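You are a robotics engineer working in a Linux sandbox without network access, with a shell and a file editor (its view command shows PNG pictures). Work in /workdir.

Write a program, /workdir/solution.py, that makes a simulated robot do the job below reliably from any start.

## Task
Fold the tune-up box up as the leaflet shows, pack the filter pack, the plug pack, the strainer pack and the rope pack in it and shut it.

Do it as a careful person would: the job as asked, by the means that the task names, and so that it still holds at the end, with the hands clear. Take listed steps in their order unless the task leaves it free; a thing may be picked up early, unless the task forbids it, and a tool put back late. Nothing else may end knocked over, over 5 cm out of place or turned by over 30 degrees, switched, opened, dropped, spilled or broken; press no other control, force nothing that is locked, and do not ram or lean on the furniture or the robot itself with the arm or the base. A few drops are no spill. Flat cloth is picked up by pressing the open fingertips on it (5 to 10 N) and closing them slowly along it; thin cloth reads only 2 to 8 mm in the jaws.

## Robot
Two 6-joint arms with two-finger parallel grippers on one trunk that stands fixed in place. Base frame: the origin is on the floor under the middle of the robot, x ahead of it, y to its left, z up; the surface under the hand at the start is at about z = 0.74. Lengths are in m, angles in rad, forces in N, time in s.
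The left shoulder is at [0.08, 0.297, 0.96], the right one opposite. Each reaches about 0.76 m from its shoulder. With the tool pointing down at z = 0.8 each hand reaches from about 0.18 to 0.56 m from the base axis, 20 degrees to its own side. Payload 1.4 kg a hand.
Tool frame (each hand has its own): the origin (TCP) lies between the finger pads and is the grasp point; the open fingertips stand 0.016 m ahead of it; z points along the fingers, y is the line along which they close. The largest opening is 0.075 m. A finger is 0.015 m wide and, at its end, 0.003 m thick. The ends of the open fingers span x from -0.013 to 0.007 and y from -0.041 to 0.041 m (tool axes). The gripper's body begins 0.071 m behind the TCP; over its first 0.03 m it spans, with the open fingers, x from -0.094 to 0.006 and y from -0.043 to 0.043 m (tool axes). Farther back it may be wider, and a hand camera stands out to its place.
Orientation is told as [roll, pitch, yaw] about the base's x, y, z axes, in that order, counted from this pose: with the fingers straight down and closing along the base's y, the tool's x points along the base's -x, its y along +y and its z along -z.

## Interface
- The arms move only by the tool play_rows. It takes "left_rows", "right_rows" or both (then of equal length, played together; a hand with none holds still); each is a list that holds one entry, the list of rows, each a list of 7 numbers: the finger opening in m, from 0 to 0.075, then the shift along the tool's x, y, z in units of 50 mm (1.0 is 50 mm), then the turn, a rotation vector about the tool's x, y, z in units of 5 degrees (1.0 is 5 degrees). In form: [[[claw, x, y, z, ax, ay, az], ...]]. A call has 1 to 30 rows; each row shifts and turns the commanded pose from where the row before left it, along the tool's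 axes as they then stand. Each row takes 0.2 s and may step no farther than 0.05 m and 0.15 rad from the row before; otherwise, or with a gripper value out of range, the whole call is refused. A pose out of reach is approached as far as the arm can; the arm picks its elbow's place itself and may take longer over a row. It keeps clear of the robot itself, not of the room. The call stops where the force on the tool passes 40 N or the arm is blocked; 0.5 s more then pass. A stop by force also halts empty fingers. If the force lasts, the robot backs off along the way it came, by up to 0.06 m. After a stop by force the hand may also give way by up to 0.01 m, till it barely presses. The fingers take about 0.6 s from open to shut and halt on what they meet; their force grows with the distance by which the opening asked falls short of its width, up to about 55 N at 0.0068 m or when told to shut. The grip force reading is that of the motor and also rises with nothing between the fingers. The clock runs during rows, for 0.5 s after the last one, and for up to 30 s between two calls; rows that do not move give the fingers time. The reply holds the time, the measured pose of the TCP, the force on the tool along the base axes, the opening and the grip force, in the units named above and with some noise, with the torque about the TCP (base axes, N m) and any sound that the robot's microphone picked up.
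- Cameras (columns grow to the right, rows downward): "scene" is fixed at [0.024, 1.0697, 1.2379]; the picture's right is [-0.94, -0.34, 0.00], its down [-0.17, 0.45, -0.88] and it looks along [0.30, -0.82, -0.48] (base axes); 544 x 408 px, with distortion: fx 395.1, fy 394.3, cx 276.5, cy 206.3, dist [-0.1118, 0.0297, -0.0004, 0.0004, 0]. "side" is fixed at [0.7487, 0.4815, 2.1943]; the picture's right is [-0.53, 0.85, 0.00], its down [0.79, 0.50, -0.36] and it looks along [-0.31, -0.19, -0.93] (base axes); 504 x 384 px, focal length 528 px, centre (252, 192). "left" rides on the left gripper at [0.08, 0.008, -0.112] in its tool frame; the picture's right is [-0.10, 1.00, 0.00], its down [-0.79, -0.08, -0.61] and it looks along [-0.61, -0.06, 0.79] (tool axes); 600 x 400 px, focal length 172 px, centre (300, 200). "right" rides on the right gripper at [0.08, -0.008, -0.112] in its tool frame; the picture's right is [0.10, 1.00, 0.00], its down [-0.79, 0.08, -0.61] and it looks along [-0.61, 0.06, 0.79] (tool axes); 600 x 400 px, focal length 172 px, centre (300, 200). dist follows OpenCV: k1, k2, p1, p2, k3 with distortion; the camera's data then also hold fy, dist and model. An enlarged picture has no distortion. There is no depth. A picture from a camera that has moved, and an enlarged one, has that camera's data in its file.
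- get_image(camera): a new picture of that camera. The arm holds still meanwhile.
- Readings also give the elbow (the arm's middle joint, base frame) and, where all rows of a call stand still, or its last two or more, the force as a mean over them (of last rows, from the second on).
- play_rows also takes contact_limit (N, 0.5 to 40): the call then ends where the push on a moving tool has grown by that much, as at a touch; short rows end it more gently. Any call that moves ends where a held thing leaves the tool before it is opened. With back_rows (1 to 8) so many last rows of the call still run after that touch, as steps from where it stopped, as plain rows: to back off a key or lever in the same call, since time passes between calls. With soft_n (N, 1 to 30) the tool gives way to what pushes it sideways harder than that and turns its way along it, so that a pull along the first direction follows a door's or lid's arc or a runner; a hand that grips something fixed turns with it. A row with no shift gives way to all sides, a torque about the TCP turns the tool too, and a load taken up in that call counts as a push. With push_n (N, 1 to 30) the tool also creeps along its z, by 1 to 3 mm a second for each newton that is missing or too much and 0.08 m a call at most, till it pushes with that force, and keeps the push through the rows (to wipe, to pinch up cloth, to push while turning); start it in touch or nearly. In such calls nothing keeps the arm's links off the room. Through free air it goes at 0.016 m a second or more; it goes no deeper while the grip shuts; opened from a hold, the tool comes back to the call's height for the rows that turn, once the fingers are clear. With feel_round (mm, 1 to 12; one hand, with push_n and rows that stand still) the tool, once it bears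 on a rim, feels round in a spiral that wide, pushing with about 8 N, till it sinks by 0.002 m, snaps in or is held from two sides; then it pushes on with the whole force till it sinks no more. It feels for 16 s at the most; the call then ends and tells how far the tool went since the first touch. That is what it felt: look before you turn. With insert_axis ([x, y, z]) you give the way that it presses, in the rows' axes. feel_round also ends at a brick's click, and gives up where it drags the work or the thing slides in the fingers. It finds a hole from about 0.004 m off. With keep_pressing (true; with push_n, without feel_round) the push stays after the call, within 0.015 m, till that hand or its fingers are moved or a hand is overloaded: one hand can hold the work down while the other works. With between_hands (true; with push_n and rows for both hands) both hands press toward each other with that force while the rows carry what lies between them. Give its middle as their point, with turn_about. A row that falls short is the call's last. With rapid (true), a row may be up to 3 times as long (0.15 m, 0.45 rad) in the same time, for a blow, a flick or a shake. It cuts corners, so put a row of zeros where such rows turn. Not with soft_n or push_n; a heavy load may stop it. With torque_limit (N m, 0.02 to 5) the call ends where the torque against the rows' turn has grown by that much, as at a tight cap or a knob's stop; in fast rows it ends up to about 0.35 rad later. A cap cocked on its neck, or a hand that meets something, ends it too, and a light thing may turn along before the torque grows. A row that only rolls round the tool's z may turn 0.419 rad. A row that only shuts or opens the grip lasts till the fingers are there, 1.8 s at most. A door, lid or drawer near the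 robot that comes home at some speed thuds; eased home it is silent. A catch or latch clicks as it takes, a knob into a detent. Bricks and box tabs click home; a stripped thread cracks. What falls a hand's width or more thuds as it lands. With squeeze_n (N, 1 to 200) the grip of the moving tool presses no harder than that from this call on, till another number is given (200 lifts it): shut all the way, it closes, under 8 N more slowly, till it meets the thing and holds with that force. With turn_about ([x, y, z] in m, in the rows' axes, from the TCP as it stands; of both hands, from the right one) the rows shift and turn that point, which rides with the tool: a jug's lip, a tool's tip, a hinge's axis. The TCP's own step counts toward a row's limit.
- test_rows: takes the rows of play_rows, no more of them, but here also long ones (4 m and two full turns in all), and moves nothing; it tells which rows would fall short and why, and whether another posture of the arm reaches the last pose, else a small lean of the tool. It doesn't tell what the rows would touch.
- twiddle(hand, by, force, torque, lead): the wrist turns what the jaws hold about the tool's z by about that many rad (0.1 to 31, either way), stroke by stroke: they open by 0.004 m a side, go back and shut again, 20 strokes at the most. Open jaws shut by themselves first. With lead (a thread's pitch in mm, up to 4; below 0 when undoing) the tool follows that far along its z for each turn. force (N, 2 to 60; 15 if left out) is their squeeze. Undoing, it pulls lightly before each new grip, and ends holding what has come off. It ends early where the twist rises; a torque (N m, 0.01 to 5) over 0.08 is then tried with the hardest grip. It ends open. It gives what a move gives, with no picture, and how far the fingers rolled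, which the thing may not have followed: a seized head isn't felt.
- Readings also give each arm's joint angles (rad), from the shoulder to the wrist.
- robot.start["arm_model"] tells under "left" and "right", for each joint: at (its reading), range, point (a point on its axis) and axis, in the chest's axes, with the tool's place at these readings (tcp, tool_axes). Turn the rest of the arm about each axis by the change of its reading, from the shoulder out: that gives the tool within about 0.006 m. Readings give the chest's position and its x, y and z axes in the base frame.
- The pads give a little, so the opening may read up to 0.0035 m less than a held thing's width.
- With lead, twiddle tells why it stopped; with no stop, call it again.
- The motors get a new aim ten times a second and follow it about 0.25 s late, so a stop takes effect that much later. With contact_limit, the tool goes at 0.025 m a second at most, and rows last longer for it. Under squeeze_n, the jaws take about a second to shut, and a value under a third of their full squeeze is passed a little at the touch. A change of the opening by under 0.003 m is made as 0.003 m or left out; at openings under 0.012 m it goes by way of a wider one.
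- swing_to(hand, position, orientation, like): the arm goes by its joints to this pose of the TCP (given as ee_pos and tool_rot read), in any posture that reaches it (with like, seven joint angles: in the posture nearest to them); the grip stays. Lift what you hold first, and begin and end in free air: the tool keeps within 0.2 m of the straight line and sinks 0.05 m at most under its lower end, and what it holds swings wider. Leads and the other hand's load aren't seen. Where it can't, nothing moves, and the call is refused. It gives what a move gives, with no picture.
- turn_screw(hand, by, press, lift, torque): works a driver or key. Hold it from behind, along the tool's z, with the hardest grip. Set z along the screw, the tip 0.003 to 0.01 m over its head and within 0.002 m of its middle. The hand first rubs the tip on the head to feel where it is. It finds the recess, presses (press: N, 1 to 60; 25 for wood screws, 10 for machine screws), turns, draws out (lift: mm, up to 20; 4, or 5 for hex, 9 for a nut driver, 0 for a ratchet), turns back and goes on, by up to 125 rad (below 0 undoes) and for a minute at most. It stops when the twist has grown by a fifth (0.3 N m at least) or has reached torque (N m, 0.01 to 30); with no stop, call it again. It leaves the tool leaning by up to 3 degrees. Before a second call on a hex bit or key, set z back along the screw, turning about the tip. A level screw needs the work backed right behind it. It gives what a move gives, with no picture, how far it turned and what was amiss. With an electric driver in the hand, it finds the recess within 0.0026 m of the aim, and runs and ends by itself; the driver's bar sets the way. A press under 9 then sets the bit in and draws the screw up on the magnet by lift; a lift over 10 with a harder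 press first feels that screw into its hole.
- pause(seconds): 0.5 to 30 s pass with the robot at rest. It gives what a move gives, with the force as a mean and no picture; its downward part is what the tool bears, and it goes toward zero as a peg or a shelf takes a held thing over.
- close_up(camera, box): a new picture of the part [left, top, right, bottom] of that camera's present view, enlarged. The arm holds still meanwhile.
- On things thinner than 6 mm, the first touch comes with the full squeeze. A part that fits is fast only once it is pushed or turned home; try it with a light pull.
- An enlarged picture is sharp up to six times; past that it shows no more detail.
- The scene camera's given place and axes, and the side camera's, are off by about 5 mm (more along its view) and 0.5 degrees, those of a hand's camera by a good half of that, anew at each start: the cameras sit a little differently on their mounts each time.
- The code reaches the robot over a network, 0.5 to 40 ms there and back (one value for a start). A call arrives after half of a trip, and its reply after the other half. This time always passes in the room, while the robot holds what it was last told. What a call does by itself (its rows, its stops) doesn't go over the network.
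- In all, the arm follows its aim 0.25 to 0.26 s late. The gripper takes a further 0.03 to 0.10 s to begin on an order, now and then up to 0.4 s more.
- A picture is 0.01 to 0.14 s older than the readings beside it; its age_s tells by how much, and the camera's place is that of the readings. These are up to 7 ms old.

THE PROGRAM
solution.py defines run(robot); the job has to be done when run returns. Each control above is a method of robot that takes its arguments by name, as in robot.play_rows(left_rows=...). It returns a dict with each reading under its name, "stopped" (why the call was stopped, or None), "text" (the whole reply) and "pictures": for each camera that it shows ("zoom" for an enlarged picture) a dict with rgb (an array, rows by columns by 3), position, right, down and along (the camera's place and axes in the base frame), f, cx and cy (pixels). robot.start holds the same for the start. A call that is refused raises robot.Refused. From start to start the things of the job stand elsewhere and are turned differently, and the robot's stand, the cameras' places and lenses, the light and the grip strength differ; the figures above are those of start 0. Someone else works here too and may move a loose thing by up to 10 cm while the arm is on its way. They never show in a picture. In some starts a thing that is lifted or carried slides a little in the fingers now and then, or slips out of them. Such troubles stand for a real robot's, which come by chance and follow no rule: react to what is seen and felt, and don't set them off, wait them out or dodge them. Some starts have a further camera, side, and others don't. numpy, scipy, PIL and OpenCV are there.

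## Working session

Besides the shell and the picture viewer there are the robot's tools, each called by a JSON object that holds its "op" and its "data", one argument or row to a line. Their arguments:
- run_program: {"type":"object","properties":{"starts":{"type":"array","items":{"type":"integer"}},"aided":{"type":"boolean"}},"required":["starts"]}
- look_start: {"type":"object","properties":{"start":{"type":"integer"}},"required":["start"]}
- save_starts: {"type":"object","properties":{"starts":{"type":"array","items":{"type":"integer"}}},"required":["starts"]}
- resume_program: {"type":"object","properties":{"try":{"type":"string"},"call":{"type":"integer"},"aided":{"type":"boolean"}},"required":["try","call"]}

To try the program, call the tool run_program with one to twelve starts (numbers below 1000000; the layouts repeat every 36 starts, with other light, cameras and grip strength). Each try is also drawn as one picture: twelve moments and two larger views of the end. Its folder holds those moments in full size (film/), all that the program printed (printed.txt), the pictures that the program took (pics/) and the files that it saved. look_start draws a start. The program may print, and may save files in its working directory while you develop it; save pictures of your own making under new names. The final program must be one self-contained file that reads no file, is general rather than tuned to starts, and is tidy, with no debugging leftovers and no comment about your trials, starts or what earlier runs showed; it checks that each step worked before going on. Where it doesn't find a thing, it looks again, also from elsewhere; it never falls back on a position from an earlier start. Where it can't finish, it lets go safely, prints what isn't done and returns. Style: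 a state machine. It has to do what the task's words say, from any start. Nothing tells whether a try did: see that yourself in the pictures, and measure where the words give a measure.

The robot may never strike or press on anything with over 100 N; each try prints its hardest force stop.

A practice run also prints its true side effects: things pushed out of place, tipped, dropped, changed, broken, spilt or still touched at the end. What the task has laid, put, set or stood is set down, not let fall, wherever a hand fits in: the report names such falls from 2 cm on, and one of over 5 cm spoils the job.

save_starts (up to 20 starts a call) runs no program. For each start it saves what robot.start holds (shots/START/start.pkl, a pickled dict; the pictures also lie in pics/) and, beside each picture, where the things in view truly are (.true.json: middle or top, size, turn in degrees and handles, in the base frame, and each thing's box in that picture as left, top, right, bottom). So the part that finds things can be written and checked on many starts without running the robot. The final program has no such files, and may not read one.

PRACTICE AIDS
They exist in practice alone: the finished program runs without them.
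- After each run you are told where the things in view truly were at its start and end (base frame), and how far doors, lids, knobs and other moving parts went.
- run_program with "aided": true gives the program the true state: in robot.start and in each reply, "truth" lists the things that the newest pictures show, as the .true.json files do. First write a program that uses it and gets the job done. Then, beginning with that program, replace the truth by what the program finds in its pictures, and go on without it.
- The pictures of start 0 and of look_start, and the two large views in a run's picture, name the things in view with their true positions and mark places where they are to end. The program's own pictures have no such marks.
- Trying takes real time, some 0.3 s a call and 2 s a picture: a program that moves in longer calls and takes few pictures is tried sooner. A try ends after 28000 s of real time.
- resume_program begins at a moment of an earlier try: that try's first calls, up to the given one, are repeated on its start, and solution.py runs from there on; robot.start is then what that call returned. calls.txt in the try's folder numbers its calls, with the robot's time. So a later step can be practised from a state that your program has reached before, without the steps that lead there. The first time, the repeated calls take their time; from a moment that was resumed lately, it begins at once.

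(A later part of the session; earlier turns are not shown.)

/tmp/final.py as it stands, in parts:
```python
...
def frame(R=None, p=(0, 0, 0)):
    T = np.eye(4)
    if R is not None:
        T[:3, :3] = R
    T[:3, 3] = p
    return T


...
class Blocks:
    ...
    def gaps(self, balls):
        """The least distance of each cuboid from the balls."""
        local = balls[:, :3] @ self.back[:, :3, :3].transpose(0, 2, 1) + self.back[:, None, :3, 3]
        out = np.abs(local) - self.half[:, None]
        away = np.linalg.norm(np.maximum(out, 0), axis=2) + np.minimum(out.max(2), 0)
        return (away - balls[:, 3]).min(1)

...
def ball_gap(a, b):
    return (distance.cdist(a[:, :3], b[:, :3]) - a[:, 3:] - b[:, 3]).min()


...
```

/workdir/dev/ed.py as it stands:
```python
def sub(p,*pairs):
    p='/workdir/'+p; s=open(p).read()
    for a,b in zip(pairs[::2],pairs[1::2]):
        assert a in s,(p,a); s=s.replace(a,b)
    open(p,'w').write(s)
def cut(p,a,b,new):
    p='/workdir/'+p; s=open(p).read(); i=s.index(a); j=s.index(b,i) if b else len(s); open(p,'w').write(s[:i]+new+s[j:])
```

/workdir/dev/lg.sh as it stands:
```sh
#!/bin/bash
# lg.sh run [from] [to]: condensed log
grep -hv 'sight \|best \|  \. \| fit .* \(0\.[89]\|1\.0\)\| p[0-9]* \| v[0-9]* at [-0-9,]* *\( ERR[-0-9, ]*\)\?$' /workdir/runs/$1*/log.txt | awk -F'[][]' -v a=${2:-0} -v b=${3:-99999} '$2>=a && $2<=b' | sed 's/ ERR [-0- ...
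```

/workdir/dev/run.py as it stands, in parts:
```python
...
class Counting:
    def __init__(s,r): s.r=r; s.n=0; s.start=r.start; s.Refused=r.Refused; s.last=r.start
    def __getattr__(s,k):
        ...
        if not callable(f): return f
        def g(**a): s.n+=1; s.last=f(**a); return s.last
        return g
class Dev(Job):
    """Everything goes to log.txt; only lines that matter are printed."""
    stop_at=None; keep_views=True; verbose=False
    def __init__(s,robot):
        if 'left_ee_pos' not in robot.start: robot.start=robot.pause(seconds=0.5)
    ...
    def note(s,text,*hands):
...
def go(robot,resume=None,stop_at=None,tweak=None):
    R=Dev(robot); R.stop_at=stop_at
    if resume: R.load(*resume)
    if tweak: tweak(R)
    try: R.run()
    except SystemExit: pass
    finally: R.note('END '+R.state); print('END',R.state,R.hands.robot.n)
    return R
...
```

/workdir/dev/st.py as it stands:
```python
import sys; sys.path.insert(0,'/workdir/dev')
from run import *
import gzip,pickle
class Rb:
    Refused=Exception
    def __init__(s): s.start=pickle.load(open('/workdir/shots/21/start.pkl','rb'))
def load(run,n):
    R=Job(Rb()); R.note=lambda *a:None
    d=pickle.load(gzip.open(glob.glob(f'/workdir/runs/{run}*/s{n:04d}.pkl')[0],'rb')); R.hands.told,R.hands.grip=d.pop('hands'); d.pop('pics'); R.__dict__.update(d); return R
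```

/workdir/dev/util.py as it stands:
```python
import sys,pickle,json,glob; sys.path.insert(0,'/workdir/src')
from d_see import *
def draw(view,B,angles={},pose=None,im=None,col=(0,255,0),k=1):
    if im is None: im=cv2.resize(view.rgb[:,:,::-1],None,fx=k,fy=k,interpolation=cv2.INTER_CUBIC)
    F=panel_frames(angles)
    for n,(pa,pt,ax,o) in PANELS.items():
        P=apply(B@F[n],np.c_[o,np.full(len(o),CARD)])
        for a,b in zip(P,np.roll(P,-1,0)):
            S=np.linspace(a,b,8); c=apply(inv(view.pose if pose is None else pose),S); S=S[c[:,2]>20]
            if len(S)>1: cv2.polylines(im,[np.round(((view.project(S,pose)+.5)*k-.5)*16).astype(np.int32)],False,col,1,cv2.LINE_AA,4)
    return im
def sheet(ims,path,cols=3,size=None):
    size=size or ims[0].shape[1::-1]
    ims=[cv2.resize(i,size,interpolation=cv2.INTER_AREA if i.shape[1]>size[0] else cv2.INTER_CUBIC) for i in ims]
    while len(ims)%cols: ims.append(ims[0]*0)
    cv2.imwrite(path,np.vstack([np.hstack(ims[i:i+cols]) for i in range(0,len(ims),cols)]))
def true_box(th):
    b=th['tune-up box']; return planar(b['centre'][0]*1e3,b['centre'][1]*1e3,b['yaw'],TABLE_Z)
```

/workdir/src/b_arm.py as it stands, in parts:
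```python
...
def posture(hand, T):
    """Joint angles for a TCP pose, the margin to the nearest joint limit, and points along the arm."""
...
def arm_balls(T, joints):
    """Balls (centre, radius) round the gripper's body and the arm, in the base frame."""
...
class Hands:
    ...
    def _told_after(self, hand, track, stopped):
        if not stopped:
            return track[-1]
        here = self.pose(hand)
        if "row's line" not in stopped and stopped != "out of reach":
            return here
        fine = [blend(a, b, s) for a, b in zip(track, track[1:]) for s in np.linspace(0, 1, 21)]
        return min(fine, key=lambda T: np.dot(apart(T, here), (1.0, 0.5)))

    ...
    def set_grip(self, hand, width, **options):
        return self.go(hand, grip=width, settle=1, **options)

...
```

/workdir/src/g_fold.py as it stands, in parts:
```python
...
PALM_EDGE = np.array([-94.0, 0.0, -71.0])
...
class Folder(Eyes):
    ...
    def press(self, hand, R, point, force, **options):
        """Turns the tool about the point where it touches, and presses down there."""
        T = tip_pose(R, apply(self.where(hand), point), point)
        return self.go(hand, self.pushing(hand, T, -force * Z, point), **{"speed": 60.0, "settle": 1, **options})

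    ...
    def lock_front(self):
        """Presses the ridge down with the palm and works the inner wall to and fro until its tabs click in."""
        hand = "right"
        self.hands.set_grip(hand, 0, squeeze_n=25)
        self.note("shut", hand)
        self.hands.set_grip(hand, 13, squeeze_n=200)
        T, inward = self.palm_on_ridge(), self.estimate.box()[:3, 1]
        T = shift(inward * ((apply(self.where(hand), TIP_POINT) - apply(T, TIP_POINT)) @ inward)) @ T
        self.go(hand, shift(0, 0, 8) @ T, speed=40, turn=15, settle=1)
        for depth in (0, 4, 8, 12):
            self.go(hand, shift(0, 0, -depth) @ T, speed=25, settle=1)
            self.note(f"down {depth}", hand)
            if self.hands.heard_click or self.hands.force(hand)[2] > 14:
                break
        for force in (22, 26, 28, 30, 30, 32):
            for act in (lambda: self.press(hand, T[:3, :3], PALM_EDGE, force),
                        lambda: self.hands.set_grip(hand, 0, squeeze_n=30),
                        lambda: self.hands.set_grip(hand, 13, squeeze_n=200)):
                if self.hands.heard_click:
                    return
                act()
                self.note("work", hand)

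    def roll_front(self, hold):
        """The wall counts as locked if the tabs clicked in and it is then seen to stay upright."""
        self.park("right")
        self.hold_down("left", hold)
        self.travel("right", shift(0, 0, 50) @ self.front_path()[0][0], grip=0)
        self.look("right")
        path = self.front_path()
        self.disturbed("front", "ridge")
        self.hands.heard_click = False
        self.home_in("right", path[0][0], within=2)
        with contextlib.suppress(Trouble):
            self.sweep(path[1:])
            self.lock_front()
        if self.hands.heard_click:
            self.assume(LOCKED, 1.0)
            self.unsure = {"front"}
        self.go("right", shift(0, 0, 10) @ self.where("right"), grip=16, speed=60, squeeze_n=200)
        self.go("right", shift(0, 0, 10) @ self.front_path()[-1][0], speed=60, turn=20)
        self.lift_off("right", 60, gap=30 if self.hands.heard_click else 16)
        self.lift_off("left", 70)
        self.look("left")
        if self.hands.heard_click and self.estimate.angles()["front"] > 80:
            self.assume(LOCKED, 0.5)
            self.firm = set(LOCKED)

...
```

```bash
cd /workdir; ls runs/112_start2 | grep -v "pkl" ; sed -n '520,534p' runs/112_start2/calls.txt | cut -c1-400; df -h /workdir | tail -1; du -sh runs
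```

```text
calls.txt
film
film.png
log.txt
pics
printed.txt
solution.py
520 889.3 s play_rows
521 890.7 s play_rows
522 891.6 s play_rows
523 892.6 s play_rows
524 893.7 s play_rows
525 895.0 s play_rows
526 896.1 s play_rows
527 897.3 s play_rows
528 899.2 s play_rows
529 900.1 s play_rows
530 901.5 s play_rows
531 903.6 s play_rows
532 904.6 s play_rows
533 905.7 s play_rows
534 907.7 s play_rows
/dev/vda        252G  7.3G   74G   9% /
5.5G	runs
```

```bash
cd /workdir; python3 - <<'E'
import sys; sys.path.insert(0,'dev')
from ed import *
sub('dev/run.py',"    def __init__(s,r): s.r=r; s.n=0;","    def __init__(s,r): s.f=open('texts.txt','w'); s.r=r; s.n=0;")
sub('dev/run.py',"        def g(**a): s.n+=1; s.last=f(**a); return s.last","""        def g(**a):
            s.n+=1; s.last=f(**a)
            if k not in ('get_image','close_up'): s.f.write(f"[{s.n}] {k} "+str({x:y for x,y in a.items() if 'rows' not in x})+' '+str(s.last.get('text')).replace('\\n',' | ')+'\\n'); s.f.flush()
            return s.last""")
E
cat > solution.py <<'E'
import sys; sys.path.insert(0,'/workdir/dev')
from run import *
def run(robot): go(robot,resume=('112_start2',482),stop_at=lambda R:R.hands.robot.n>500)
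E
```

```text
(no output)
```

{"op": "resume_program", "data": {
  "try": "112_start2",
  "call": 482,
  "aided": true
}}

```text
start 2: the program ran to its end; ended at 917 s after 62 calls; force stops 0; side effects: none; picture: runs/113_start2/film.png
truly, at the start (base frame, m): tune-up box middle [0.485, 0.116, 0.741], turned 5.0 degrees; filter pack middle [0.423, -0.396, 0.753], turned 60.0 degrees; tune-up box inside top [0.485, 0.117, 0.743], turned 5.0 degrees; plug pack middle [0.42, -0.161, 0.752], turned 97.0 degrees; strainer pack middle [0.507, -0.188, 0.754], turned -98.0 degrees; rope pack middle [0.612, -0.254, 0.752], turned -96.0 degrees; tune-up box left side middle [0.362, 0.105, 0.741], turned to 0.0 degrees (shut 90.0, open 0.0); tune-up box left front ear middle [0.371, -0.007, 0.741], turned to -0.0 degrees (shut 90.0, open 0.0); tune-up box left back ear middle [0.353, 0.217, 0.741], turned to 0.0 degrees (shut 90.0, open 0.0); tune-up box front wall middle [0.494, 0.003, 0.741], turned to -0.0 degrees (shut 90.0, open 0.0); tune-up box wall top middle [0.497, -0.027, 0.741], turned to -0.0 degrees (shut 90.0, open 0.0); tune-up box back wall middle [0.475, 0.228, 0.741], turned to -0.0 degrees (shut 90.0, open 0.0); tune-up box inner wall middle [0.499, -0.056, 0.741], turned to -0.0 degrees (shut 90.0, open 0.0); tune-up box left lid wing middle [0.354, 0.33, 0.741], turned to 0.0 degrees (shut 90.0, open 0.0); tune-up box right side middle [0.607, 0.126, 0.741], turned to 0.0 degrees (shut 90.0, open 0.0); tune-up box lid middle [0.466, 0.336, 0.741], turned to 0.0 degrees (shut 90.0, open 0.0)
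truly, at the end (base frame, m): tune-up box middle [0.381, 0.003, 0.741], turned 0.0 degrees; filter pack middle [0.423, -0.396, 0.753], turned 60.0 degrees; tune-up box inside top [0.381, 0.005, 0.743], turned 0.0 degrees; plug pack middle [0.596, -0.476, 0.752], turned -91.0 degrees; strainer pack middle [0.502, -0.475, 0.754], turned -179.0 degrees; rope pack middle [0.612, -0.254, 0.752], turned -96.0 degrees; tune-up box wall top middle [0.381, -0.08, 0.795], turned to 79.8 degrees (shut 90.0, open 0.0); tune-up box left front ear middle [0.313, -0.08, 0.769], turned to 89.6 degrees (shut 90.0, open 0.0); tune-up box inner wall middle [0.381, -0.076, 0.77], turned to 99.3 degrees (shut 90.0, open 0.0); tune-up box front wall middle [0.381, -0.084, 0.768], turned to 89.6 degrees (shut 90.0, open 0.0); tune-up box left side middle [0.284, 0.003, 0.768], turned to 88.8 degrees (shut 90.0, open 0.0); tune-up box left back ear middle [0.314, 0.09, 0.769], turned to 83.1 degrees (shut 90.0, open 0.0); tune-up box right front ear middle [0.449, -0.08, 0.769], turned to 89.6 degrees (shut 90.0, open 0.0); tune-up box right back ear middle [0.449, 0.09, 0.769], turned to 83.4 degrees (shut 90.0, open 0.0); tune-up box right side middle [0.478, 0.003, 0.768], turned to 88.8 degrees (shut 90.0, open 0.0); tune-up box back wall middle [0.381, 0.117, 0.742], turned to 0.1 degrees (shut 90.0, open 0.0)
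truly, parts that move: tune-up box left side turns from 90 (shut) to 0 (open) degrees: 0 at the start, 0 to 134.8 on the way, 88.8 at the end; tune-up box left front ear turns from 90 (shut) to 0 (open) degrees: -0 at the start, -0.9 to 137.4 on the way, 89.6 at the end; tune-up box left back ear turns from 90 (shut) to 0 (open) degrees: 0 at the start, -0.9 to 141 on the way, 83.1 at the end; tune-up box front wall turns from 90 (shut) to 0 (open) degrees: -0 at the start, -0.1 to 91.5 on the way, 89.6 at the end; tune-up box wall top turns from 90 (shut) to 0 (open) degrees: -0 at the start, -0 to 79.8 on the way, 79.8 at the end; tune-up box back wall turns from 90 (shut) to 0 (open) degrees: -0 at the start, -0.3 to 0.2 on the way, 0.1 at the end; tune-up box inner wall turns from 90 (shut) to 0 (open) degrees: -0 at the start, -0.1 to 122.1 on the way, 99.3 at the end; tune-up box left lid wing turns from 90 (shut) to 0 (open) degrees: 0 at the start, 0 to 0.1 on the way, 0.1 at the end
END roll_front_wall 544
```

```bash
cd /workdir; W=120 dev/lg.sh 113_start2 515 545 | sed 's/!! stopped in row.*now the/!!left/'; grep -n "" runs/113_start2/texts.txt | sed -n '26,48p' | sed 's/left_ee_pos.*right_ee_pos/.../; s/right_tool_rot.*right_contact/../; s/right_wrist_torque.*right_finger/../; s/right_joint angles.*chest axes: [^|]*//' | cut -c1-420
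```

```text
[515] 881s sweep -2 -41,34,41 {R=15 I=103 fFE=91} | r -42,-74,39 F=0,0,16 g=42.2/2N
[516] 882s sweep -4 -43,28,36 {F=89 R=18 I=107 nS=82 nFE=90 fFE=90} | r -43,-75,35 F=1,2,22 g=35.4/10N
[517] 883s sweep -7 -42,20,32 {R=20 I=110 fS=83} | r -42,-77,32 F=1,3,24 g=33.3/16N
[518] 884s shut {R=23 I=113} | r -42,-78,30 F=0,2,23 g=30.3/20N
[521] 888s    !!left {R=51 I=122 nS=88 fS=88}
[521] 888s down 0 | r -48,-82,24 F=0,-1,1 g=11.9/7N
[522] 890s down 4 {R=56 I=120} | r -51,-82,21 F=0,-3,19 g=11.2/2N
[523] 890s work {R=59 I=117} | r -51,-83,20 F=-1,-1,21 g=11.2/2N
[524] 892s work {I=119} | r -51,-85,20 F=0,0,22 g=8.5/38N
[525] 893s work {R=56 I=118} | r -49,-84,24 F=3,1,2 g=13.6/0N
[526] 895s work {R=64 I=110} | r -51,-84,21 F=0,0,20 g=12.9/2N
[527] 896s work {R=65 I=114} | r -51,-85,21 F=2,1,18 g=8.8/34N
[528] 898s work {R=62} | r -49,-84,24 F=1,-2,1 g=12.6/0N
[529] 899s work {R=68 I=106} | r -52,-84,20 F=1,2,19 g=13.3/2N
[530] 901s work {R=70 I=110} | r -53,-86,20 F=5,3,20 g=8.8/38N
[531] 903s work {R=64} | r -50,-83,24 F=-2,0,2 g=12.9/1N
[532] 904s work {R=71 I=103} | r -53,-84,20 F=-2,0,24 g=13.3/2N
[533] 905s work {I=110} | r -53,-86,20 F=6,3,24 g=9.2/28N
[534] 907s    !! out of reach {R=64} | r -50,-83,24 F=-2,1,2 g=13.3/1N
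[534] 907s work | r -50,-83,24 F=-2,1,2 g=13.3/1N
[535] 908s work {R=80 I=99} <moved -2,0,0> | r -52,-84,15 F=2,0,18 g=13.3/0N heard=click, click
[544] 917s    v123 at 372,3,0 F=88/90
[544] 917s END roll_front_wall
26:[513] play_rows {'squeeze_n': 20} time: 878.6 | ...: [0.3401, -0.0665, 0.8057] | .._force: [0.4, -1.8, 12.0] | .._gap: 0.0541 | right_grip_force: 1.1 | 
27:[514] play_rows {'squeeze_n': 20} time: 879.7 | ...: [0.34, -0.0647, 0.8024] | .._force: [-0.1, -1.5, 15.6] | .._gap: 0.0486 | right_grip_force: 1.1 | 
28:[515] play_rows {'squeeze_n': 20} time: 880.8 | ...: [0.3399, -0.0642, 0.7961] | .._force: [-0.2, 0.3, 16.1] | .._gap: 0.0422 | right_grip_force: 1.8 | 
29:[516] play_rows {'squeeze_n': 20} time: 881.8 | ...: [0.3387, -0.0644, 0.7923] | .._force: [1.0, 1.9, 21.6] | .._gap: 0.0354 | right_grip_force: 9.6 | 
30:[517] play_rows {'squeeze_n': 20} time: 882.7 | ...: [0.3391, -0.0669, 0.7889] | .._force: [1.2, 3.4, 24.3] | .._gap: 0.0333 | right_grip_force: 15.6 | 
31:[518] play_rows {'squeeze_n': 25} time: 883.7 | ...: [0.3394, -0.0678, 0.7872] | .._force: [0.4, 2.2, 22.8] | right_mean force: [0.82, 2.58, 23.15] | .._gap: 0.0303 | right_grip_force: 20.2 | 
32:[519] play_rows {'squeeze_n': 200} time: 884.8 | ...: [0.3402, -0.0699, 0.7867] | .._force: [-0.3, 3.1, 24.0] | right_mean force: [0.7, 2.38, 22.12] | .._gap: 0.0235 | right_grip_force: 51.2 | 
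33:[520] play_rows {} time: 887.1 | ...: [0.3399, -0.0711, 0.7791] | .._force: [4.9, -1.0, 9.8] | .._gap: 0.0136 | right_grip_force: 5.7 | 
34:[521] play_rows {} time: 888.3 | ...: [0.3377, -0.0718, 0.7753] | .._force: [0.4, -0.6, 0.7] | .._gap: 0.0119 | right_grip_force: 7.2 | | stopped in row 2 (right hand): the held thing left the tool; the commanded pose is now the measured one
35:[522] play_rows {} time: 889.6 | ...: [0.3354, -0.0718, 0.7721] | .._force: [-0.4, -2.8, 18.6] | .._gap: 0.0112 | right_grip_force: 2.4 | 
36:[523] play_rows {} time: 890.5 | ...: [0.335, -0.0728, 0.7717] | .._force: [-0.7, -0.9, 20.6] | .._gap: 0.0112 | right_grip_force: 1.8 | 
37:[524] play_rows {'squeeze_n': 30} time: 891.7 | ...: [0.3348, -0.0748, 0.7715] | .._force: [0.1, 0.2, 21.7] | right_mean force: [0.79, 0.17, 20.87] | .._gap: 0.0085 | right_grip_force: 37.5 | 
38:[525] play_rows {'squeeze_n': 200} time: 893.4 | ...: [0.3369, -0.0731, 0.775] | .._force: [2.9, 1.5, 2.4] | right_mean force: [2.96, 1.62, 2.48] | .._gap: 0.0136 | right_grip_force: 0.1 | 
39:[526] play_rows {} time: 894.9 | ...: [0.3351, -0.0735, 0.7725] | .._force: [0.2, -0.3, 20.0] | .._gap: 0.0129 | right_grip_force: 1.5 | 
40:[527] play_rows {'squeeze_n': 30} time: 896.0 | ...: [0.3353, -0.0747, 0.7724] | .._force: [1.7, 1.1, 18.0] | right_mean force: [2.34, 1.45, 19.13] | .._gap: 0.0088 | right_grip_force: 33.5 | 
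41:[528] play_rows {'squeeze_n': 200} time: 897.9 | ...: [0.3367, -0.0737, 0.7754] | .._force: [0.6, -1.7, 1.3] | right_mean force: [0.11, 0.05, 2.3] | .._gap: 0.0126 | right_grip_force: 0.1 | 
42:[529] play_rows {} time: 898.9 | ...: [0.334, -0.0741, 0.7716] | .._force: [0.9, 1.7, 18.8] | .._gap: 0.0133 | right_grip_force: 2.5 | 
43:[530] play_rows {'squeeze_n': 30} time: 900.7 | ...: [0.3333, -0.0761, 0.7714] | .._force: [5.3, 3.2, 19.8] | right_mean force: [2.79, 1.31, 20.86] | .._gap: 0.0088 | right_grip_force: 38.1 | 
44:[531] play_rows {'squeeze_n': 200} time: 902.6 | ...: [0.3362, -0.0733, 0.7752] | .._force: [-1.5, -0.4, 2.5] | right_mean force: [0.07, -0.01, 2.15] | .._gap: 0.0129 | right_grip_force: 0.7 | 
45:[532] play_rows {} time: 903.6 | ...: [0.333, -0.0742, 0.7711] | .._force: [-1.6, -0.4, 23.5] | .._gap: 0.0133 | right_grip_force: 1.5 | 
46:[533] play_rows {'squeeze_n': 30} time: 905.0 | ...: [0.3328, -0.0757, 0.7712] | .._force: [6.4, 3.0, 23.5] | right_mean force: [3.86, 1.52, 23.25] | .._gap: 0.0092 | right_grip_force: 27.7 | 
47:[534] play_rows {'squeeze_n': 200} time: 907.1 | ...: [0.3359, -0.0733, 0.7754] | .._force: [-2.5, 0.6, 1.9] | right_mean force: [1.81, 0.89, 2.34] | .._gap: 0.0133 | right_grip_force: 1.1 | 
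48:[535] play_rows {} time: 908.5 | ...: [0.3342, -0.0739, 0.7672] | .._force: [2.3, 0.0, 17.9] | .._gap: 0.0133 | right_grip_force: 0.3 | | heard: click, click
```

```bash
cd /workdir; grep "^\[53[1345]\]" runs/113_start2/texts.txt | sed 's/left_ee_pos.*right_ee_pos/.../; s/chest position.*1.0\]\]//' | cut -c1-900
```

```text
[531] play_rows {'squeeze_n': 200} time: 902.6 | ...: [0.3362, -0.0733, 0.7752] | right_tool_rot: [0.051, 0.37, 0.035] | right_contact_force: [-1.5, -0.4, 2.5] | right_mean force: [0.07, -0.01, 2.15] | right_wrist_torque: [0.02, -0.23, -0.09] | right_finger_gap: 0.0129 | right_grip_force: 0.7 | right_joint angles: [0.532, 0.981, 0.0, 1.335, 1.131, 1.353, 0.471] | right_elbow: [0.266, -0.179, 1.107] | right joints allow a turn about the tool's z of: [1.571, -1.222] | 
[533] play_rows {'squeeze_n': 30} time: 905.0 | ...: [0.3328, -0.0757, 0.7712] | right_tool_rot: [0.047, 0.384, 0.051] | right_contact_force: [6.4, 3.0, 23.5] | right_mean force: [3.86, 1.52, 23.25] | right_wrist_torque: [-0.35, -1.81, 0.43] | right_finger_gap: 0.0092 | right_grip_force: 27.7 | right_joint angles: [0.532, 0.991, 0.0, 1.34, 1.133, 1.354, 0.456] | right_elbow: [0.268, -0.1782, 1.104] | right joints allow a turn about the tool's z of: [1.571, -1.222] | 
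[534] play_rows {'squeeze_n': 200} time: 907.1 | ...: [0.3359, -0.0733, 0.7754] | right_tool_rot: [0.056, 0.372, 0.045] | right_contact_force: [-2.5, 0.6, 1.9] | right_mean force: [1.81, 0.89, 2.34] | right_wrist_torque: [0.02, -0.09, -0.06] | right_finger_gap: 0.0133 | right_grip_force: 1.1 | right_joint angles: [0.532, 0.981, 0.0, 1.335, 1.131, 1.351, 0.463] | right_elbow: [0.266, -0.1789, 1.107] | right hand out of reach, approached as far as the arm can: row 1 (row 1: the arm can't take that pose from this posture; short by 0.0 m and 0.052 rad) | right joints allow a turn about the tool's z of: [1.571, -1.222] | 
[535] play_rows {} time: 908.5 | ...: [0.3342, -0.0739, 0.7672] | right_tool_rot: [0.054, 0.337, 0.056] | right_contact_force: [2.3, 0.0, 17.9] | right_wrist_torque: [-0.1, -1.9, 0.06] | right_finger_gap: 0.0133 | right_grip_force: 0.3 | right_joint angles: [0.539, 0.963, 0.0, 1.389, 1.065, 1.368, 0.464] | right_elbow: [0.263, -0.1781, 1.1111] | right joints allow a turn about the tool's z of: [1.571, -1.222] |  | heard: click, click
```

```bash
cd /workdir; python3 - <<'E'
import sys; sys.path.insert(0,'dev')
from ed import *
sub('src/b_arm.py','''        if "row's line" not in stopped and stopped != "out of reach":
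            return here''','''        if "row's line" not in stopped and (stopped != "out of reach" or np.linalg.norm(self.force(hand)) < 6):
            return here''')
cut('src/g_fold.py','        for force in (22, 26, 28, 30, 30, 32):','    def roll_front(self, hold):','''        force = 24.0
        for _ in range(8):
            for act in (lambda: self.press(hand, T[:3, :3], PALM_EDGE, force),
                        lambda: self.hands.set_grip(hand, 0, squeeze_n=30),
                        lambda: self.press(hand, T[:3, :3], PALM_EDGE, force + 3, grip=13, squeeze_n=200)):
                if self.hands.heard_click:
                    return
                act()
                self.note("work", hand)
            force = min(force + 3, 34)

''')
E
sed -n '/def lock_front/,/def roll_front/p' src/g_fold.py; grep -n "== \|RECOVER" runs/112_start18/log.txt | sed -n '4,14p' | cut -c1-100;  grep -n "== \|RECOVER" runs/112_start35/log.txt | tail -22 | head -12| cut -c1-100
```

```text
    def lock_front(self):
        """Presses the ridge down with the palm and works the inner wall to and fro until its tabs click in."""
        hand = "right"
        self.hands.set_grip(hand, 0, squeeze_n=25)
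        self.note("shut", hand)
        self.hands.set_grip(hand, 13, squeeze_n=200)
        T, inward = self.palm_on_ridge(), self.estimate.box()[:3, 1]
        T = shift(inward * ((apply(self.where(hand), TIP_POINT) - apply(T, TIP_POINT)) @ inward)) @ T
        self.go(hand, shift(0, 0, 8) @ T, speed=40, turn=15, settle=1)
        for depth in (0, 4, 8, 12):
            self.go(hand, shift(0, 0, -depth) @ T, speed=25, settle=1)
            self.note(f"down {depth}", hand)
            if self.hands.heard_click or self.hands.force(hand)[2] > 14:
                break
        force = 24.0
        for _ in range(8):
            for act in (lambda: self.press(hand, T[:3, :3], PALM_EDGE, force),
                        lambda: self.hands.set_grip(hand, 0, squeeze_n=30),
                        lambda: self.press(hand, T[:3, :3], PALM_EDGE, force + 3, grip=13, squeeze_n=200)):
                if self.hands.heard_click:
                    return
                act()
                self.note("work", hand)
            force = min(force + 3, 34)

    def roll_front(self, hold):
74:[78] 147s == make_room
79:[85] 162s == make_room
86:[92] 174s == make_room
91:[98] 184s == make_room
99:[106] 195s == make_room
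100:[106] 195s == raise_sides
123:[134] 242s == raise_sides
140:[155] 273s == raise_sides
157:[177] 303s == raise_sides
170:[194] 332s == raise_sides
183:[210] 360s == raise_sides
617:[612] 1038s == raise_back_wall
618:[612] 1038s == fold_lid_edges
641:[642] 1081s == fold_lid_edges
658:[664] 1111s == fold_lid_edges
675:[685] 1139s == fold_lid_edges
688:[701] 1166s == fold_lid_edges
716:[734] 1214s == fold_lid_edges
733:[755] 1241s == fold_lid_edges
750:[776] 1269s == fold_lid_edges
755:[780] 1275s RECOVER the arm was stopped: out of reach
769:[791] 1282s == fold_lid_edges
774:[795] 1291s RECOVER the arm was stopped: out of reach
```

{"op": "resume_program", "data": {
  "try": "112_start2",
  "call": 482,
  "aided": true
}}

```text
start 2: the program ran to its end; ended at 905 s after 55 calls; force stops 0; side effects: none; picture: runs/114_start2/film.png
truly, at the start (base frame, m): tune-up box middle [0.485, 0.116, 0.741], turned 5.0 degrees; filter pack middle [0.423, -0.396, 0.753], turned 60.0 degrees; tune-up box inside top [0.485, 0.117, 0.743], turned 5.0 degrees; plug pack middle [0.42, -0.161, 0.752], turned 97.0 degrees; strainer pack middle [0.507, -0.188, 0.754], turned -98.0 degrees; rope pack middle [0.612, -0.254, 0.752], turned -96.0 degrees; tune-up box left side middle [0.362, 0.105, 0.741], turned to 0.0 degrees (shut 90.0, open 0.0); tune-up box left front ear middle [0.371, -0.007, 0.741], turned to -0.0 degrees (shut 90.0, open 0.0); tune-up box left back ear middle [0.353, 0.217, 0.741], turned to 0.0 degrees (shut 90.0, open 0.0); tune-up box front wall middle [0.494, 0.003, 0.741], turned to -0.0 degrees (shut 90.0, open 0.0); tune-up box wall top middle [0.497, -0.027, 0.741], turned to -0.0 degrees (shut 90.0, open 0.0); tune-up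 box back wall middle [0.475, 0.228, 0.741], turned to -0.0 degrees (shut 90.0, open 0.0); tune-up box inner wall middle [0.499, -0.056, 0.741], turned to -0.0 degrees (shut 90.0, open 0.0); tune-up box left lid wing middle [0.354, 0.33, 0.741], turned to 0.0 degrees (shut 90.0, open 0.0); tune-up box right side middle [0.607, 0.126, 0.741], turned to 0.0 degrees (shut 90.0, open 0.0); tune-up box lid middle [0.466, 0.336, 0.741], turned to 0.0 degrees (shut 90.0, open 0.0)
truly, at the end (base frame, m): tune-up box middle [0.384, 0.002, 0.742], turned 0.0 degrees; filter pack middle [0.423, -0.396, 0.753], turned 60.0 degrees; tune-up box inside top [0.384, 0.003, 0.743], turned 0.0 degrees; plug pack middle [0.596, -0.476, 0.752], turned -91.0 degrees; strainer pack middle [0.502, -0.475, 0.754], turned -179.0 degrees; rope pack middle [0.612, -0.254, 0.752], turned -96.0 degrees; tune-up box wall top middle [0.384, -0.082, 0.795], turned to 80.8 degrees (shut 90.0, open 0.0); tune-up box left front ear middle [0.317, -0.082, 0.769], turned to 89.6 degrees (shut 90.0, open 0.0); tune-up box inner wall middle [0.384, -0.078, 0.769], turned to 98.3 degrees (shut 90.0, open 0.0); tune-up box left back ear middle [0.315, 0.088, 0.769], turned to 83.2 degrees (shut 90.0, open 0.0); tune-up box front wall middle [0.384, -0.085, 0.768], turned to 89.5 degrees (shut 90.0, open 0.0); tune-up box left side middle [0.287, 0.001, 0.768], turned to 88.9 degrees (shut 90.0, open 0.0); tune-up box back wall middle [0.383, 0.115, 0.742], turned to 0.0 degrees (shut 90.0, open 0.0); tune-up box right front ear middle [0.452, -0.082, 0.769], turned to 89.6 degrees (shut 90.0, open 0.0); tune-up box right back ear middle [0.451, 0.088, 0.769], turned to 83.5 degrees (shut 90.0, open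 0.0); tune-up box right side middle [0.481, 0.002, 0.768], turned to 88.9 degrees (shut 90.0, open 0.0)
truly, parts that move: tune-up box left side turns from 90 (shut) to 0 (open) degrees: 0 at the start, 0 to 89.5 on the way, 88.9 at the end; tune-up box left front ear turns from 90 (shut) to 0 (open) degrees: -0 at the start, -0 to 94.1 on the way, 89.6 at the end; tune-up box left back ear turns from 90 (shut) to 0 (open) degrees: 0 at the start, 0 to 83.2 on the way, 83.2 at the end; tune-up box front wall turns from 90 (shut) to 0 (open) degrees: -0 at the start, -0 to 91.2 on the way, 89.5 at the end; tune-up box wall top turns from 90 (shut) to 0 (open) degrees: -0 at the start, -0 to 80.9 on the way, 80.8 at the end; tune-up box back wall turns from 90 (shut) to 0 (open) degrees: -0 at the start, -0 to -0 on the way, 0 at the end; tune-up box inner wall turns from 90 (shut) to 0 (open) degrees: -0 at the start, -0 to 122.7 on the way, 98.3 at the end; tune-up box left lid wing turns from 90 (shut) to 0 (open) degrees: 0 at the start, 0 to 0 on the way, 0 at the end
END roll_front_wall 537
```

```bash
cd /workdir; W=120 dev/lg.sh 114_start2 518 545 | sed 's/!! stopped in row.*now the/!!left/'; cat > solution.py <<'E'
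import sys; sys.path.insert(0,'/workdir/dev')
from run import *
def run(robot): go(robot,resume=('112_start18',210),stop_at=lambda R:R.hands.robot.n>210)
E
```

```text
[518] 884s shut {R=21 I=113 nS=84 fS=84} | r -42,-78,31 F=1,4,21 g=31.3/20N
[521] 889s down 0 {R=50 I=122 nS=88 fS=88} | r -50,-81,22 F=-1,-2,10 g=13.6/4N
[522] 890s down 4 | r -51,-81,22 F=3,-1,16 g=13.6/5N
[523] 891s work | r -50,-83,21 F=0,0,20 g=13.3/4N
[524] 892s work {R=56} | r -51,-85,21 F=4,1,19 g=8.8/31N
[525] 893s work {R=60 I=117} | r -53,-86,21 F=0,0,21 g=12.9/0N
[526] 894s work {R=69 I=107} | r -52,-86,19 F=3,1,24 g=12.9/0N
[527] 895s work {I=109} | r -52,-87,18 F=-1,1,23 g=9.5/27N
[528] 896s work {R=80 I=99} | r -52,-87,17 F=3,2,25 g=12.6/1N heard=click, click
[537] 905s    v123 at 375,1,0 F=88/90
[537] 905s END roll_front_wall
```

{"op": "resume_program", "data": {
  "try": "112_start18",
  "call": 210,
  "aided": true
}}

```text
start 18: the program ran to its end; ended at 379 s after 17 calls; force stops 0; side effects: none; picture: runs/115_start18/film.png
truly, at the start (base frame, m): tune-up box middle [0.401, 0.125, 0.741], turned -3.0 degrees; filter pack middle [0.421, -0.316, 0.753], turned -120.0 degrees; tune-up box inside top [0.401, 0.127, 0.743], turned -3.0 degrees; plug pack middle [0.74, -0.175, 0.752], turned -126.0 degrees; strainer pack middle [0.426, -0.179, 0.754], turned -166.0 degrees; rope pack middle [0.537, -0.202, 0.752], turned -83.0 degrees; tune-up box left side middle [0.278, 0.131, 0.741], turned to 0.0 degrees (shut 90.0, open 0.0); tune-up box left front ear middle [0.273, 0.019, 0.741], turned to -0.0 degrees (shut 90.0, open 0.0); tune-up box front wall middle [0.395, 0.012, 0.741], turned to -0.0 degrees (shut 90.0, open 0.0); tune-up box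 wall top middle [0.394, -0.018, 0.741], turned to -0.0 degrees (shut 90.0, open 0.0); tune-up box left back ear middle [0.283, 0.244, 0.741], turned to 0.0 degrees (shut 90.0, open 0.0); tune-up box inner wall middle [0.393, -0.047, 0.741], turned to -0.0 degrees (shut 90.0, open 0.0); tune-up box back wall middle [0.406, 0.239, 0.741], turned to -0.0 degrees (shut 90.0, open 0.0); tune-up box right side middle [0.524, 0.12, 0.741], turned to 0.0 degrees (shut 90.0, open 0.0); tune-up box right front ear middle [0.518, 0.007, 0.741], turned to -0.0 degrees (shut 90.0, open 0.0); tune-up box right back ear middle [0.529, 0.232, 0.741], turned to 0.0 degrees (shut 90.0, open 0.0)
truly, at the end (base frame, m): tune-up box middle [0.372, 0.138, 0.741], turned -5.0 degrees; filter pack middle [0.287, -0.485, 0.753], turned 89.0 degrees; tune-up box inside top [0.372, 0.14, 0.743], turned -5.0 degrees; plug pack middle [0.74, -0.175, 0.752], turned -126.0 degrees; strainer pack middle [0.487, -0.485, 0.754], turned 90.0 degrees; rope pack middle [0.387, -0.483, 0.752], turned 180.0 degrees; tune-up box left lid wing middle [0.281, 0.373, 0.742], turned to 0.0 degrees (shut 90.0, open 0.0); tune-up box left back ear middle [0.26, 0.262, 0.742], turned to 0.0 degrees (shut 90.0, open 0.0); tune-up box lid middle [0.393, 0.359, 0.742], turned to -0.0 degrees (shut 90.0, open 0.0); tune-up box lid flap middle [0.403, 0.462, 0.742], turned to 0.0 degrees (shut 90.0, open 0.0); tune-up box back wall middle [0.383, 0.251, 0.742], turned to 0.0 degrees (shut 90.0, open 0.0); tune-up box left side middle [0.25, 0.15, 0.742], turned to 0.0 degrees (shut 90.0, open 0.0); tune-up box right back ear middle [0.482, 0.241, 0.768], turned to 0.2 degrees (shut 90.0, open 0.0); tune-up box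 right lid wing middle [0.505, 0.352, 0.742], turned to 0.0 degrees (shut 90.0, open 0.0); tune-up box right side middle [0.471, 0.129, 0.768], turned to 83.9 degrees (shut 90.0, open 0.0); tune-up box left front ear middle [0.239, 0.038, 0.742], turned to 0.0 degrees (shut 90.0, open 0.0)
truly, parts that move: tune-up box left side turns from 90 (shut) to 0 (open) degrees: 0 at the start, 0 to 0 on the way, 0 at the end; tune-up box left front ear turns from 90 (shut) to 0 (open) degrees: -0 at the start, -0 to -0 on the way, 0 at the end; tune-up box front wall turns from 90 (shut) to 0 (open) degrees: -0 at the start, -0 to 0.2 on the way, 0 at the end; tune-up box wall top turns from 90 (shut) to 0 (open) degrees: -0 at the start, -0 to -0 on the way, -0 at the end; tune-up box left back ear turns from 90 (shut) to 0 (open) degrees: 0 at the start, 0 to 0 on the way, 0 at the end; tune-up box inner wall turns from 90 (shut) to 0 (open) degrees: -0 at the start, -0 to -0 on the way, -0 at the end; tune-up box back wall turns from 90 (shut) to 0 (open) degrees: -0 at the start, -0 to 0.1 on the way, 0 at the end; tune-up box right side turns from 90 (shut) to 0 (open) degrees: 0 at the start, 0 to 141.4 on the way, 83.9 at the end
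raise_sides: the arm was stopped: out of reach
END raise_sides 227
```

```bash
cd /workdir; grep -h "out of reach" runs/115_start18/texts.txt | sed 's/right_ee_pos.*chest axes: [^|]*//' | cut -c1-900; W=150 dev/lg.sh 112_start18 100 240;  grep -h "best" runs/115_start18/log.txt
```

```text
[216] play_rows {} time: 370.0 | left_ee_pos: [0.2515, 0.1436, 0.7582] | left_tool_rot: [0.171, -0.377, -1.665] | left_contact_force: [1.0, -1.5, 8.9] | left_wrist_torque: [-0.05, -0.32, -0.07] | left_finger_gap: 0.0659 | left_grip_force: 0.8 | left_joint angles: [0.684, 0.19, 0.0, 2.709, -0.117, 1.361, -0.911] | left_elbow: [0.114, 0.256, 1.2189] | left hand out of reach, approached as far as the arm can: row 4 (row 4: the arm would meet the robot's body; short by 0.011 m and 0.035 rad) | 
[100] 188s held strainer 0,1,0 0,0,0 0.5 0.53
[102] 192s    !! stopped in row 3 (right hand): the force changed by as much as was asked; the  | r 112,-602,9 F=2,-2,1 g=29.4/12N
[102] 192s down strainer 1.2 | r 112,-602,9 F=2,-2,1 g=29.4/12N
[106] 195s == make_room
[106] 195s == raise_sides
[112] 208s touched -3 | l 123,6,5 F=3,-1,5 g=65.9/0N
[113] 209s pressed | l 117,8,0 F=-1,-1,22 g=65.9/0N
[114] 210s level 0.4 lever 32
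[115] 211s level 0.8 lever 33
[116] 212s level 1.2 lever 35
[117] 213s level 1.6 lever 31
[118] 214s level 2.0 lever 30
[119] 215s level 2.4 lever -10
[121] 222s shut | l 116,8,-1 F=4,-1,22 g=58.6/12N
[122] 223s roll 5 {fS=9} | l 114,7,3 F=4,-2,23 g=58.3/10N
[123] 224s roll 10 {fS=15} | l 111,7,4 F=2,-1,25 g=57.8/17N
[124] 225s roll 15 {fS=21} | l 110,8,6 F=3,-2,26 g=57.5/14N
[125] 226s roll 20 {fS=26} | l 108,8,6 F=4,-1,26 g=57.0/12N
[126] 227s roll 26 {fS=33} | l 105,8,7 F=3,-1,24 g=56.4/9N
[127] 229s roll 33 {fS=36} | l 105,7,10 F=4,-1,22 g=48.6/10N
[128] 230s roll 40 {fS=43} <moved -4,1,0> | l 98,8,8 F=7,-3,24 g=48.6/10N
[130] 239s roll 39 {fS=20} <moved 2,0,0> | l 113,8,24 F=-4,1,10 g=56.2/0N
[134] 242s    v47 at 392,129,-3 fS=19/20
[134] 242s == raise_sides
[140] 249s touched 0 | l 121,50,4 F=-2,-1,5 g=60.5/0N
[141] 250s pressed | l 120,50,1 F=-1,0,21 g=60.5/0N
[142] 252s roll 0.0 | l 118,49,1 F=0,-1,20 g=55.1/13N
[143] 253s roll 5 {fS=27} | l 113,49,2 F=3,0,21 g=54.8/11N
[144] 254s roll 10 {fS=32} | l 111,51,3 F=3,-1,26 g=53.7/13N
[145] 255s roll 15 {fS=38} | l 109,50,4 F=4,-1,26 g=53.2/10N
[146] 257s roll 20 {fS=43} | l 107,49,4 F=3,-1,26 g=51.8/11N
[147] 258s roll 26 {fS=50} | l 106,50,6 F=4,0,24 g=50.0/10N
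[148] 260s roll 33 {fS=56} | l 103,49,7 F=4,-2,23 g=46.7/18N
[149] 261s roll 40 {fS=63} | l 100,50,7 F=4,-2,25 g=46.7/16N
[151] 269s roll 39 {fS=34} | l 114,50,22 F=-6,-1,14 g=54.3/0N
[155] 273s    v50 at 390,129,-3 fS=33/34
[155] 273s == raise_sides
[162] 280s touched 3 | l 120,50,3 F=-1,0,6 g=55.6/0N
[163] 281s pressed | l 119,50,0 F=3,-2,22 g=55.6/0N
[164] 283s roll 0.0 | l 115,50,0 F=2,-1,22 g=48.1/11N
[165] 284s roll 5 {fS=41} <moved -2,1,0> | l 110,49,1 F=2,-1,23 g=44.8/10N
[166] 286s roll 10 {fS=47} | l 108,50,2 F=3,-1,25 g=41.6/10N
[167] 287s roll 15 {fS=53} | l 106,49,3 F=1,0,27 g=41.3/15N
[168] 288s roll 20 {fS=58} | l 105,50,3 F=3,-2,26 g=41.0/14N
[169] 289s roll 26 {fS=64} | l 103,50,5 F=2,-2,25 g=40.5/12N
[170] 291s roll 33 {fS=72} | l 100,51,4 F=0,0,26 g=39.7/15N
[171] 292s roll 40 {fS=79} | l 97,51,5 F=3,-1,24 g=39.4/13N
[173] 300s roll 39 {fS=66} <moved 2,1,-1> | l 111,50,20 F=-5,1,10 g=47.3/0N
[177] 303s    v53 at 379,133,-3 fS=43/44
[177] 303s == raise_sides
[185] 312s touched 3 | l 108,0,4 F=3,-1,6 g=74.8/0N
[186] 313s pressed | l 108,0,2 F=2,-3,15 g=75.1/0N
[187] 315s roll 18 {fS=80} | l 92,0,9 F=1,-2,17 g=48.3/1N
[188] 316s roll 35.0 {fS=112} | l 81,1,10 F=-4,-2,22 g=30.2/0N
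[189] 317s roll 35.0 {fS=123} | l 77,1,7 F=-3,-1,20 g=20.5/0N
[190] 328s held {fS=128} | l 80,0,6 F=2,-1,12 g=12.7/3N
[191] 330s roll 12 {fS=75} | l 112,0,10 F=-3,0,10 g=67.8/0N
[194] 332s    v56 at 378,135,-4 fS=75/75
[194] 332s == raise_sides
[201] 340s touched 3 | l 88,2,4 F=4,-2,7 g=74.5/0N
[202] 341s pressed | l 88,2,2 F=4,-2,16 g=74.5/0N
[203] 343s roll 18 {fS=102} | l 72,2,9 F=-3,-1,22 g=48.9/0N
[204] 344s roll 35.0 {fS=120} | l 64,3,13 F=-5,-1,20 g=41.8/0N
[205] 345s roll 35.0 {fS=137 fFE=-3 fBE=-3} | l 60,3,10 F=1,-1,14 g=27.8/4N
[206] 356s held {fS=141 fFE=-11 fBE=-11} | l 63,2,11 F=2,0,13 g=14.6/5N
[207] 359s roll 12 {fS=84 fFE=0 fBE=0} | l 89,2,11 F=-3,1,6 g=67.8/0N
[210] 360s    v59 at 377,135,-4 fS=84/84
[210] 360s == raise_sides
[215] 369s touched -3 | l -121,6,1 F=-4,3,13 g=65.6/0N
[216] 370s    !! out of reach | l -124,8,0 F=1,-2,10 g=65.9/2N
[216] 370s RECOVER the arm was stopped: out of reach
[223] 378s    v63 at 370,141,-5 nS=0/0
[228] 378s == raise_sides
[234] 389s touched 0 | l -121,52,-1 F=-4,-1,14 g=65.6/0N
[235] 390s    !! out of reach | l -123,51,-2 F=-4,-3,23 g=65.9/0N
[235] 390s RECOVER the arm was stopped: out of reach
[238] 392s    !! stopped in row 1 (left hand): the arm waand on something outside); the command | l -126,51,0 F=0,0,0 g=75.1/0N
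[210] 360s best fold the near side: 12.0
```

```bash
cd /workdir; head -c 1800 dev/clear_fit3.py; python3 - <<'E'
import sys; sys.path.insert(0,'/workdir/dev')
from st import *
P=pickle.load(open('dev/probes.pkl','rb')); print(type(P),len(P)); print(P[0] if isinstance(P,list) else list(P)[:3])
T=frame(Rotation.from_euler("xyz",[0.171,-0.377,-1.665]).as_matrix()@TOOL_DOWN,(251.5,143.6,758.2))
q,m,j=posture('left',T); print(q,m,j)
b=arm_balls(T,j)
for i,x in enumerate(b):
    g=TRUNK_BLOCKS.gaps(x[None]); f=ball_gap(x[None],FIXED_BALLS)
    if min(g.min(),f)<45: print(i,x,g,f)
E
```

```text
exec(open('/workdir/dev/clear_fit.py').read().split('def pts')[0])
def B(h,T,g): return np.vstack([arm_balls(T,posture(h,T)[2]),finger_balls(T,g)[::9]])
def gap(L,T,g):
    a,b=B('left',L,g),B('right',T,g)
    return (np.linalg.norm(a[:,None,:3]-b[None,:,:3],axis=2)-a[:,None,3]-b[None,:,3]).min()
print(np.percentile([gap(L,T,g) for g,L,T in arm],[0,5,25,50,75,95,100]))
def bgap(T,g,p):
    b=B('right',T,g); a=b[:,:3]; r=b[:,3]; lo=np.array([-200,-410,p[1]]); hi=np.array([p[0],410,p[2]])
    d=np.linalg.norm(np.maximum(0,np.maximum(lo-a,a-hi)),axis=1)-r
    s=np.linalg.norm(a[:-8-len(finger_balls(T,g)[::9])+1]-(60,-300,p[4]),axis=1)-p[5]-r[:-8-len(finger_balls(T,g)[::9])+1]
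    m=np.hypot(a[:,0]-p[7],a[:,1])-p[6]-r
    return min(d.min(),s.min(),m.min())-p[3]
p0=np.array([130,835,905,30,960,60,30,-30.])
r=least_squares(lambda p:np.r_[[bgap(T,g,p) for g,L,T in body],(p-p0)*.1],p0,loss='soft_l1',f_scale=3,diff_step=1e-3,x_scale=10)
print(r.x,np.percentile(r.fun[:-8],[0,5,25,50,75,95,100]))
print(len(FINGER_BALLS))
<class 'list'> 550
(0, 75, array([[ -1. ,  -0. ,   0. , 250.3],
       [ -0. ,   1. ,  -0. , 399.6],
       [ -0. ,  -0. ,  -1. , 930.1],
       [  0. ,   0. ,   0. ,   1. ]]), array([[  -0.5,    0.9,    0. ,  380. ],
       [   0.8,    0.5,    0.3, -322.6],
       [   0.2,    0.1,   -1. ,  954.3],
       [   0. ,    0. ,    0. ,    1. ]]), array([[  -0.5,    0.9,    0. ,  100. ],
       [   0.8,    0.5,    0.3, -322.6],
       [   0.2,    0.1,   -1. ,  954.3],
       [   0. ,    0. ,    0. ,    1. ]]), "right hand would fall short: row 2 (row 2: the arm would meet the robot's body; short by 0.061 m and 0.0 rad; no clear posture reaches the last pose from here)")
[ 39.1  10.8 155.2  -6.5  78.  -52.2] 19.804742012413612 [[  75.5  287.4  960. ]
 [ 114.   256.1 1219.3]
 [ 205.   182.   996.1]
 [ 225.2  165.6  926.8]]
0 [204.   96.2 855.8  14. ] [26. 18.] 203.85213112169504
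1 [223.7  95.6 859.   14. ] [45.7 37.7] 213.6811183175754
4 [205.7 114.7 848.5  14. ] [27.7 19.7] 194.99347983566525
5 [225.5 114.1 851.6  14. ] [47.5 39.5] 205.13457553961968
8 [207.5 133.2 841.1  14. ] [29.5 21.5] 187.36789707103145
9 [227.2 132.6 844.3  14. ] [49.2 41.2] 197.79366564899277
12 [209.2 151.7 833.8  14. ] [31.2 24.4] 181.08599147065306
13 [229.  151.1 836.9  14. ] [51.  43.3] 191.7583152267287
16 [210.8 168.4 827.1  14. ] [32.8 27.9] 176.66507520449593
20 [233.4 142.5 870.6  30. ] [40.6 31.4] 167.74600191962935
21 [230.7 150.  888.9  30. ] [43.6 28.7] 154.09386069227818
22 [228.  157.6 907.2  30. ] [50.8 26. ] 141.36686052624106
23 [225.2 165.5 926.5  30. ] [61.8 23.2] 129.17544579168134
28 [205.  182.  996.1  52. ] [92.  10.5] 75.85942506551078
```

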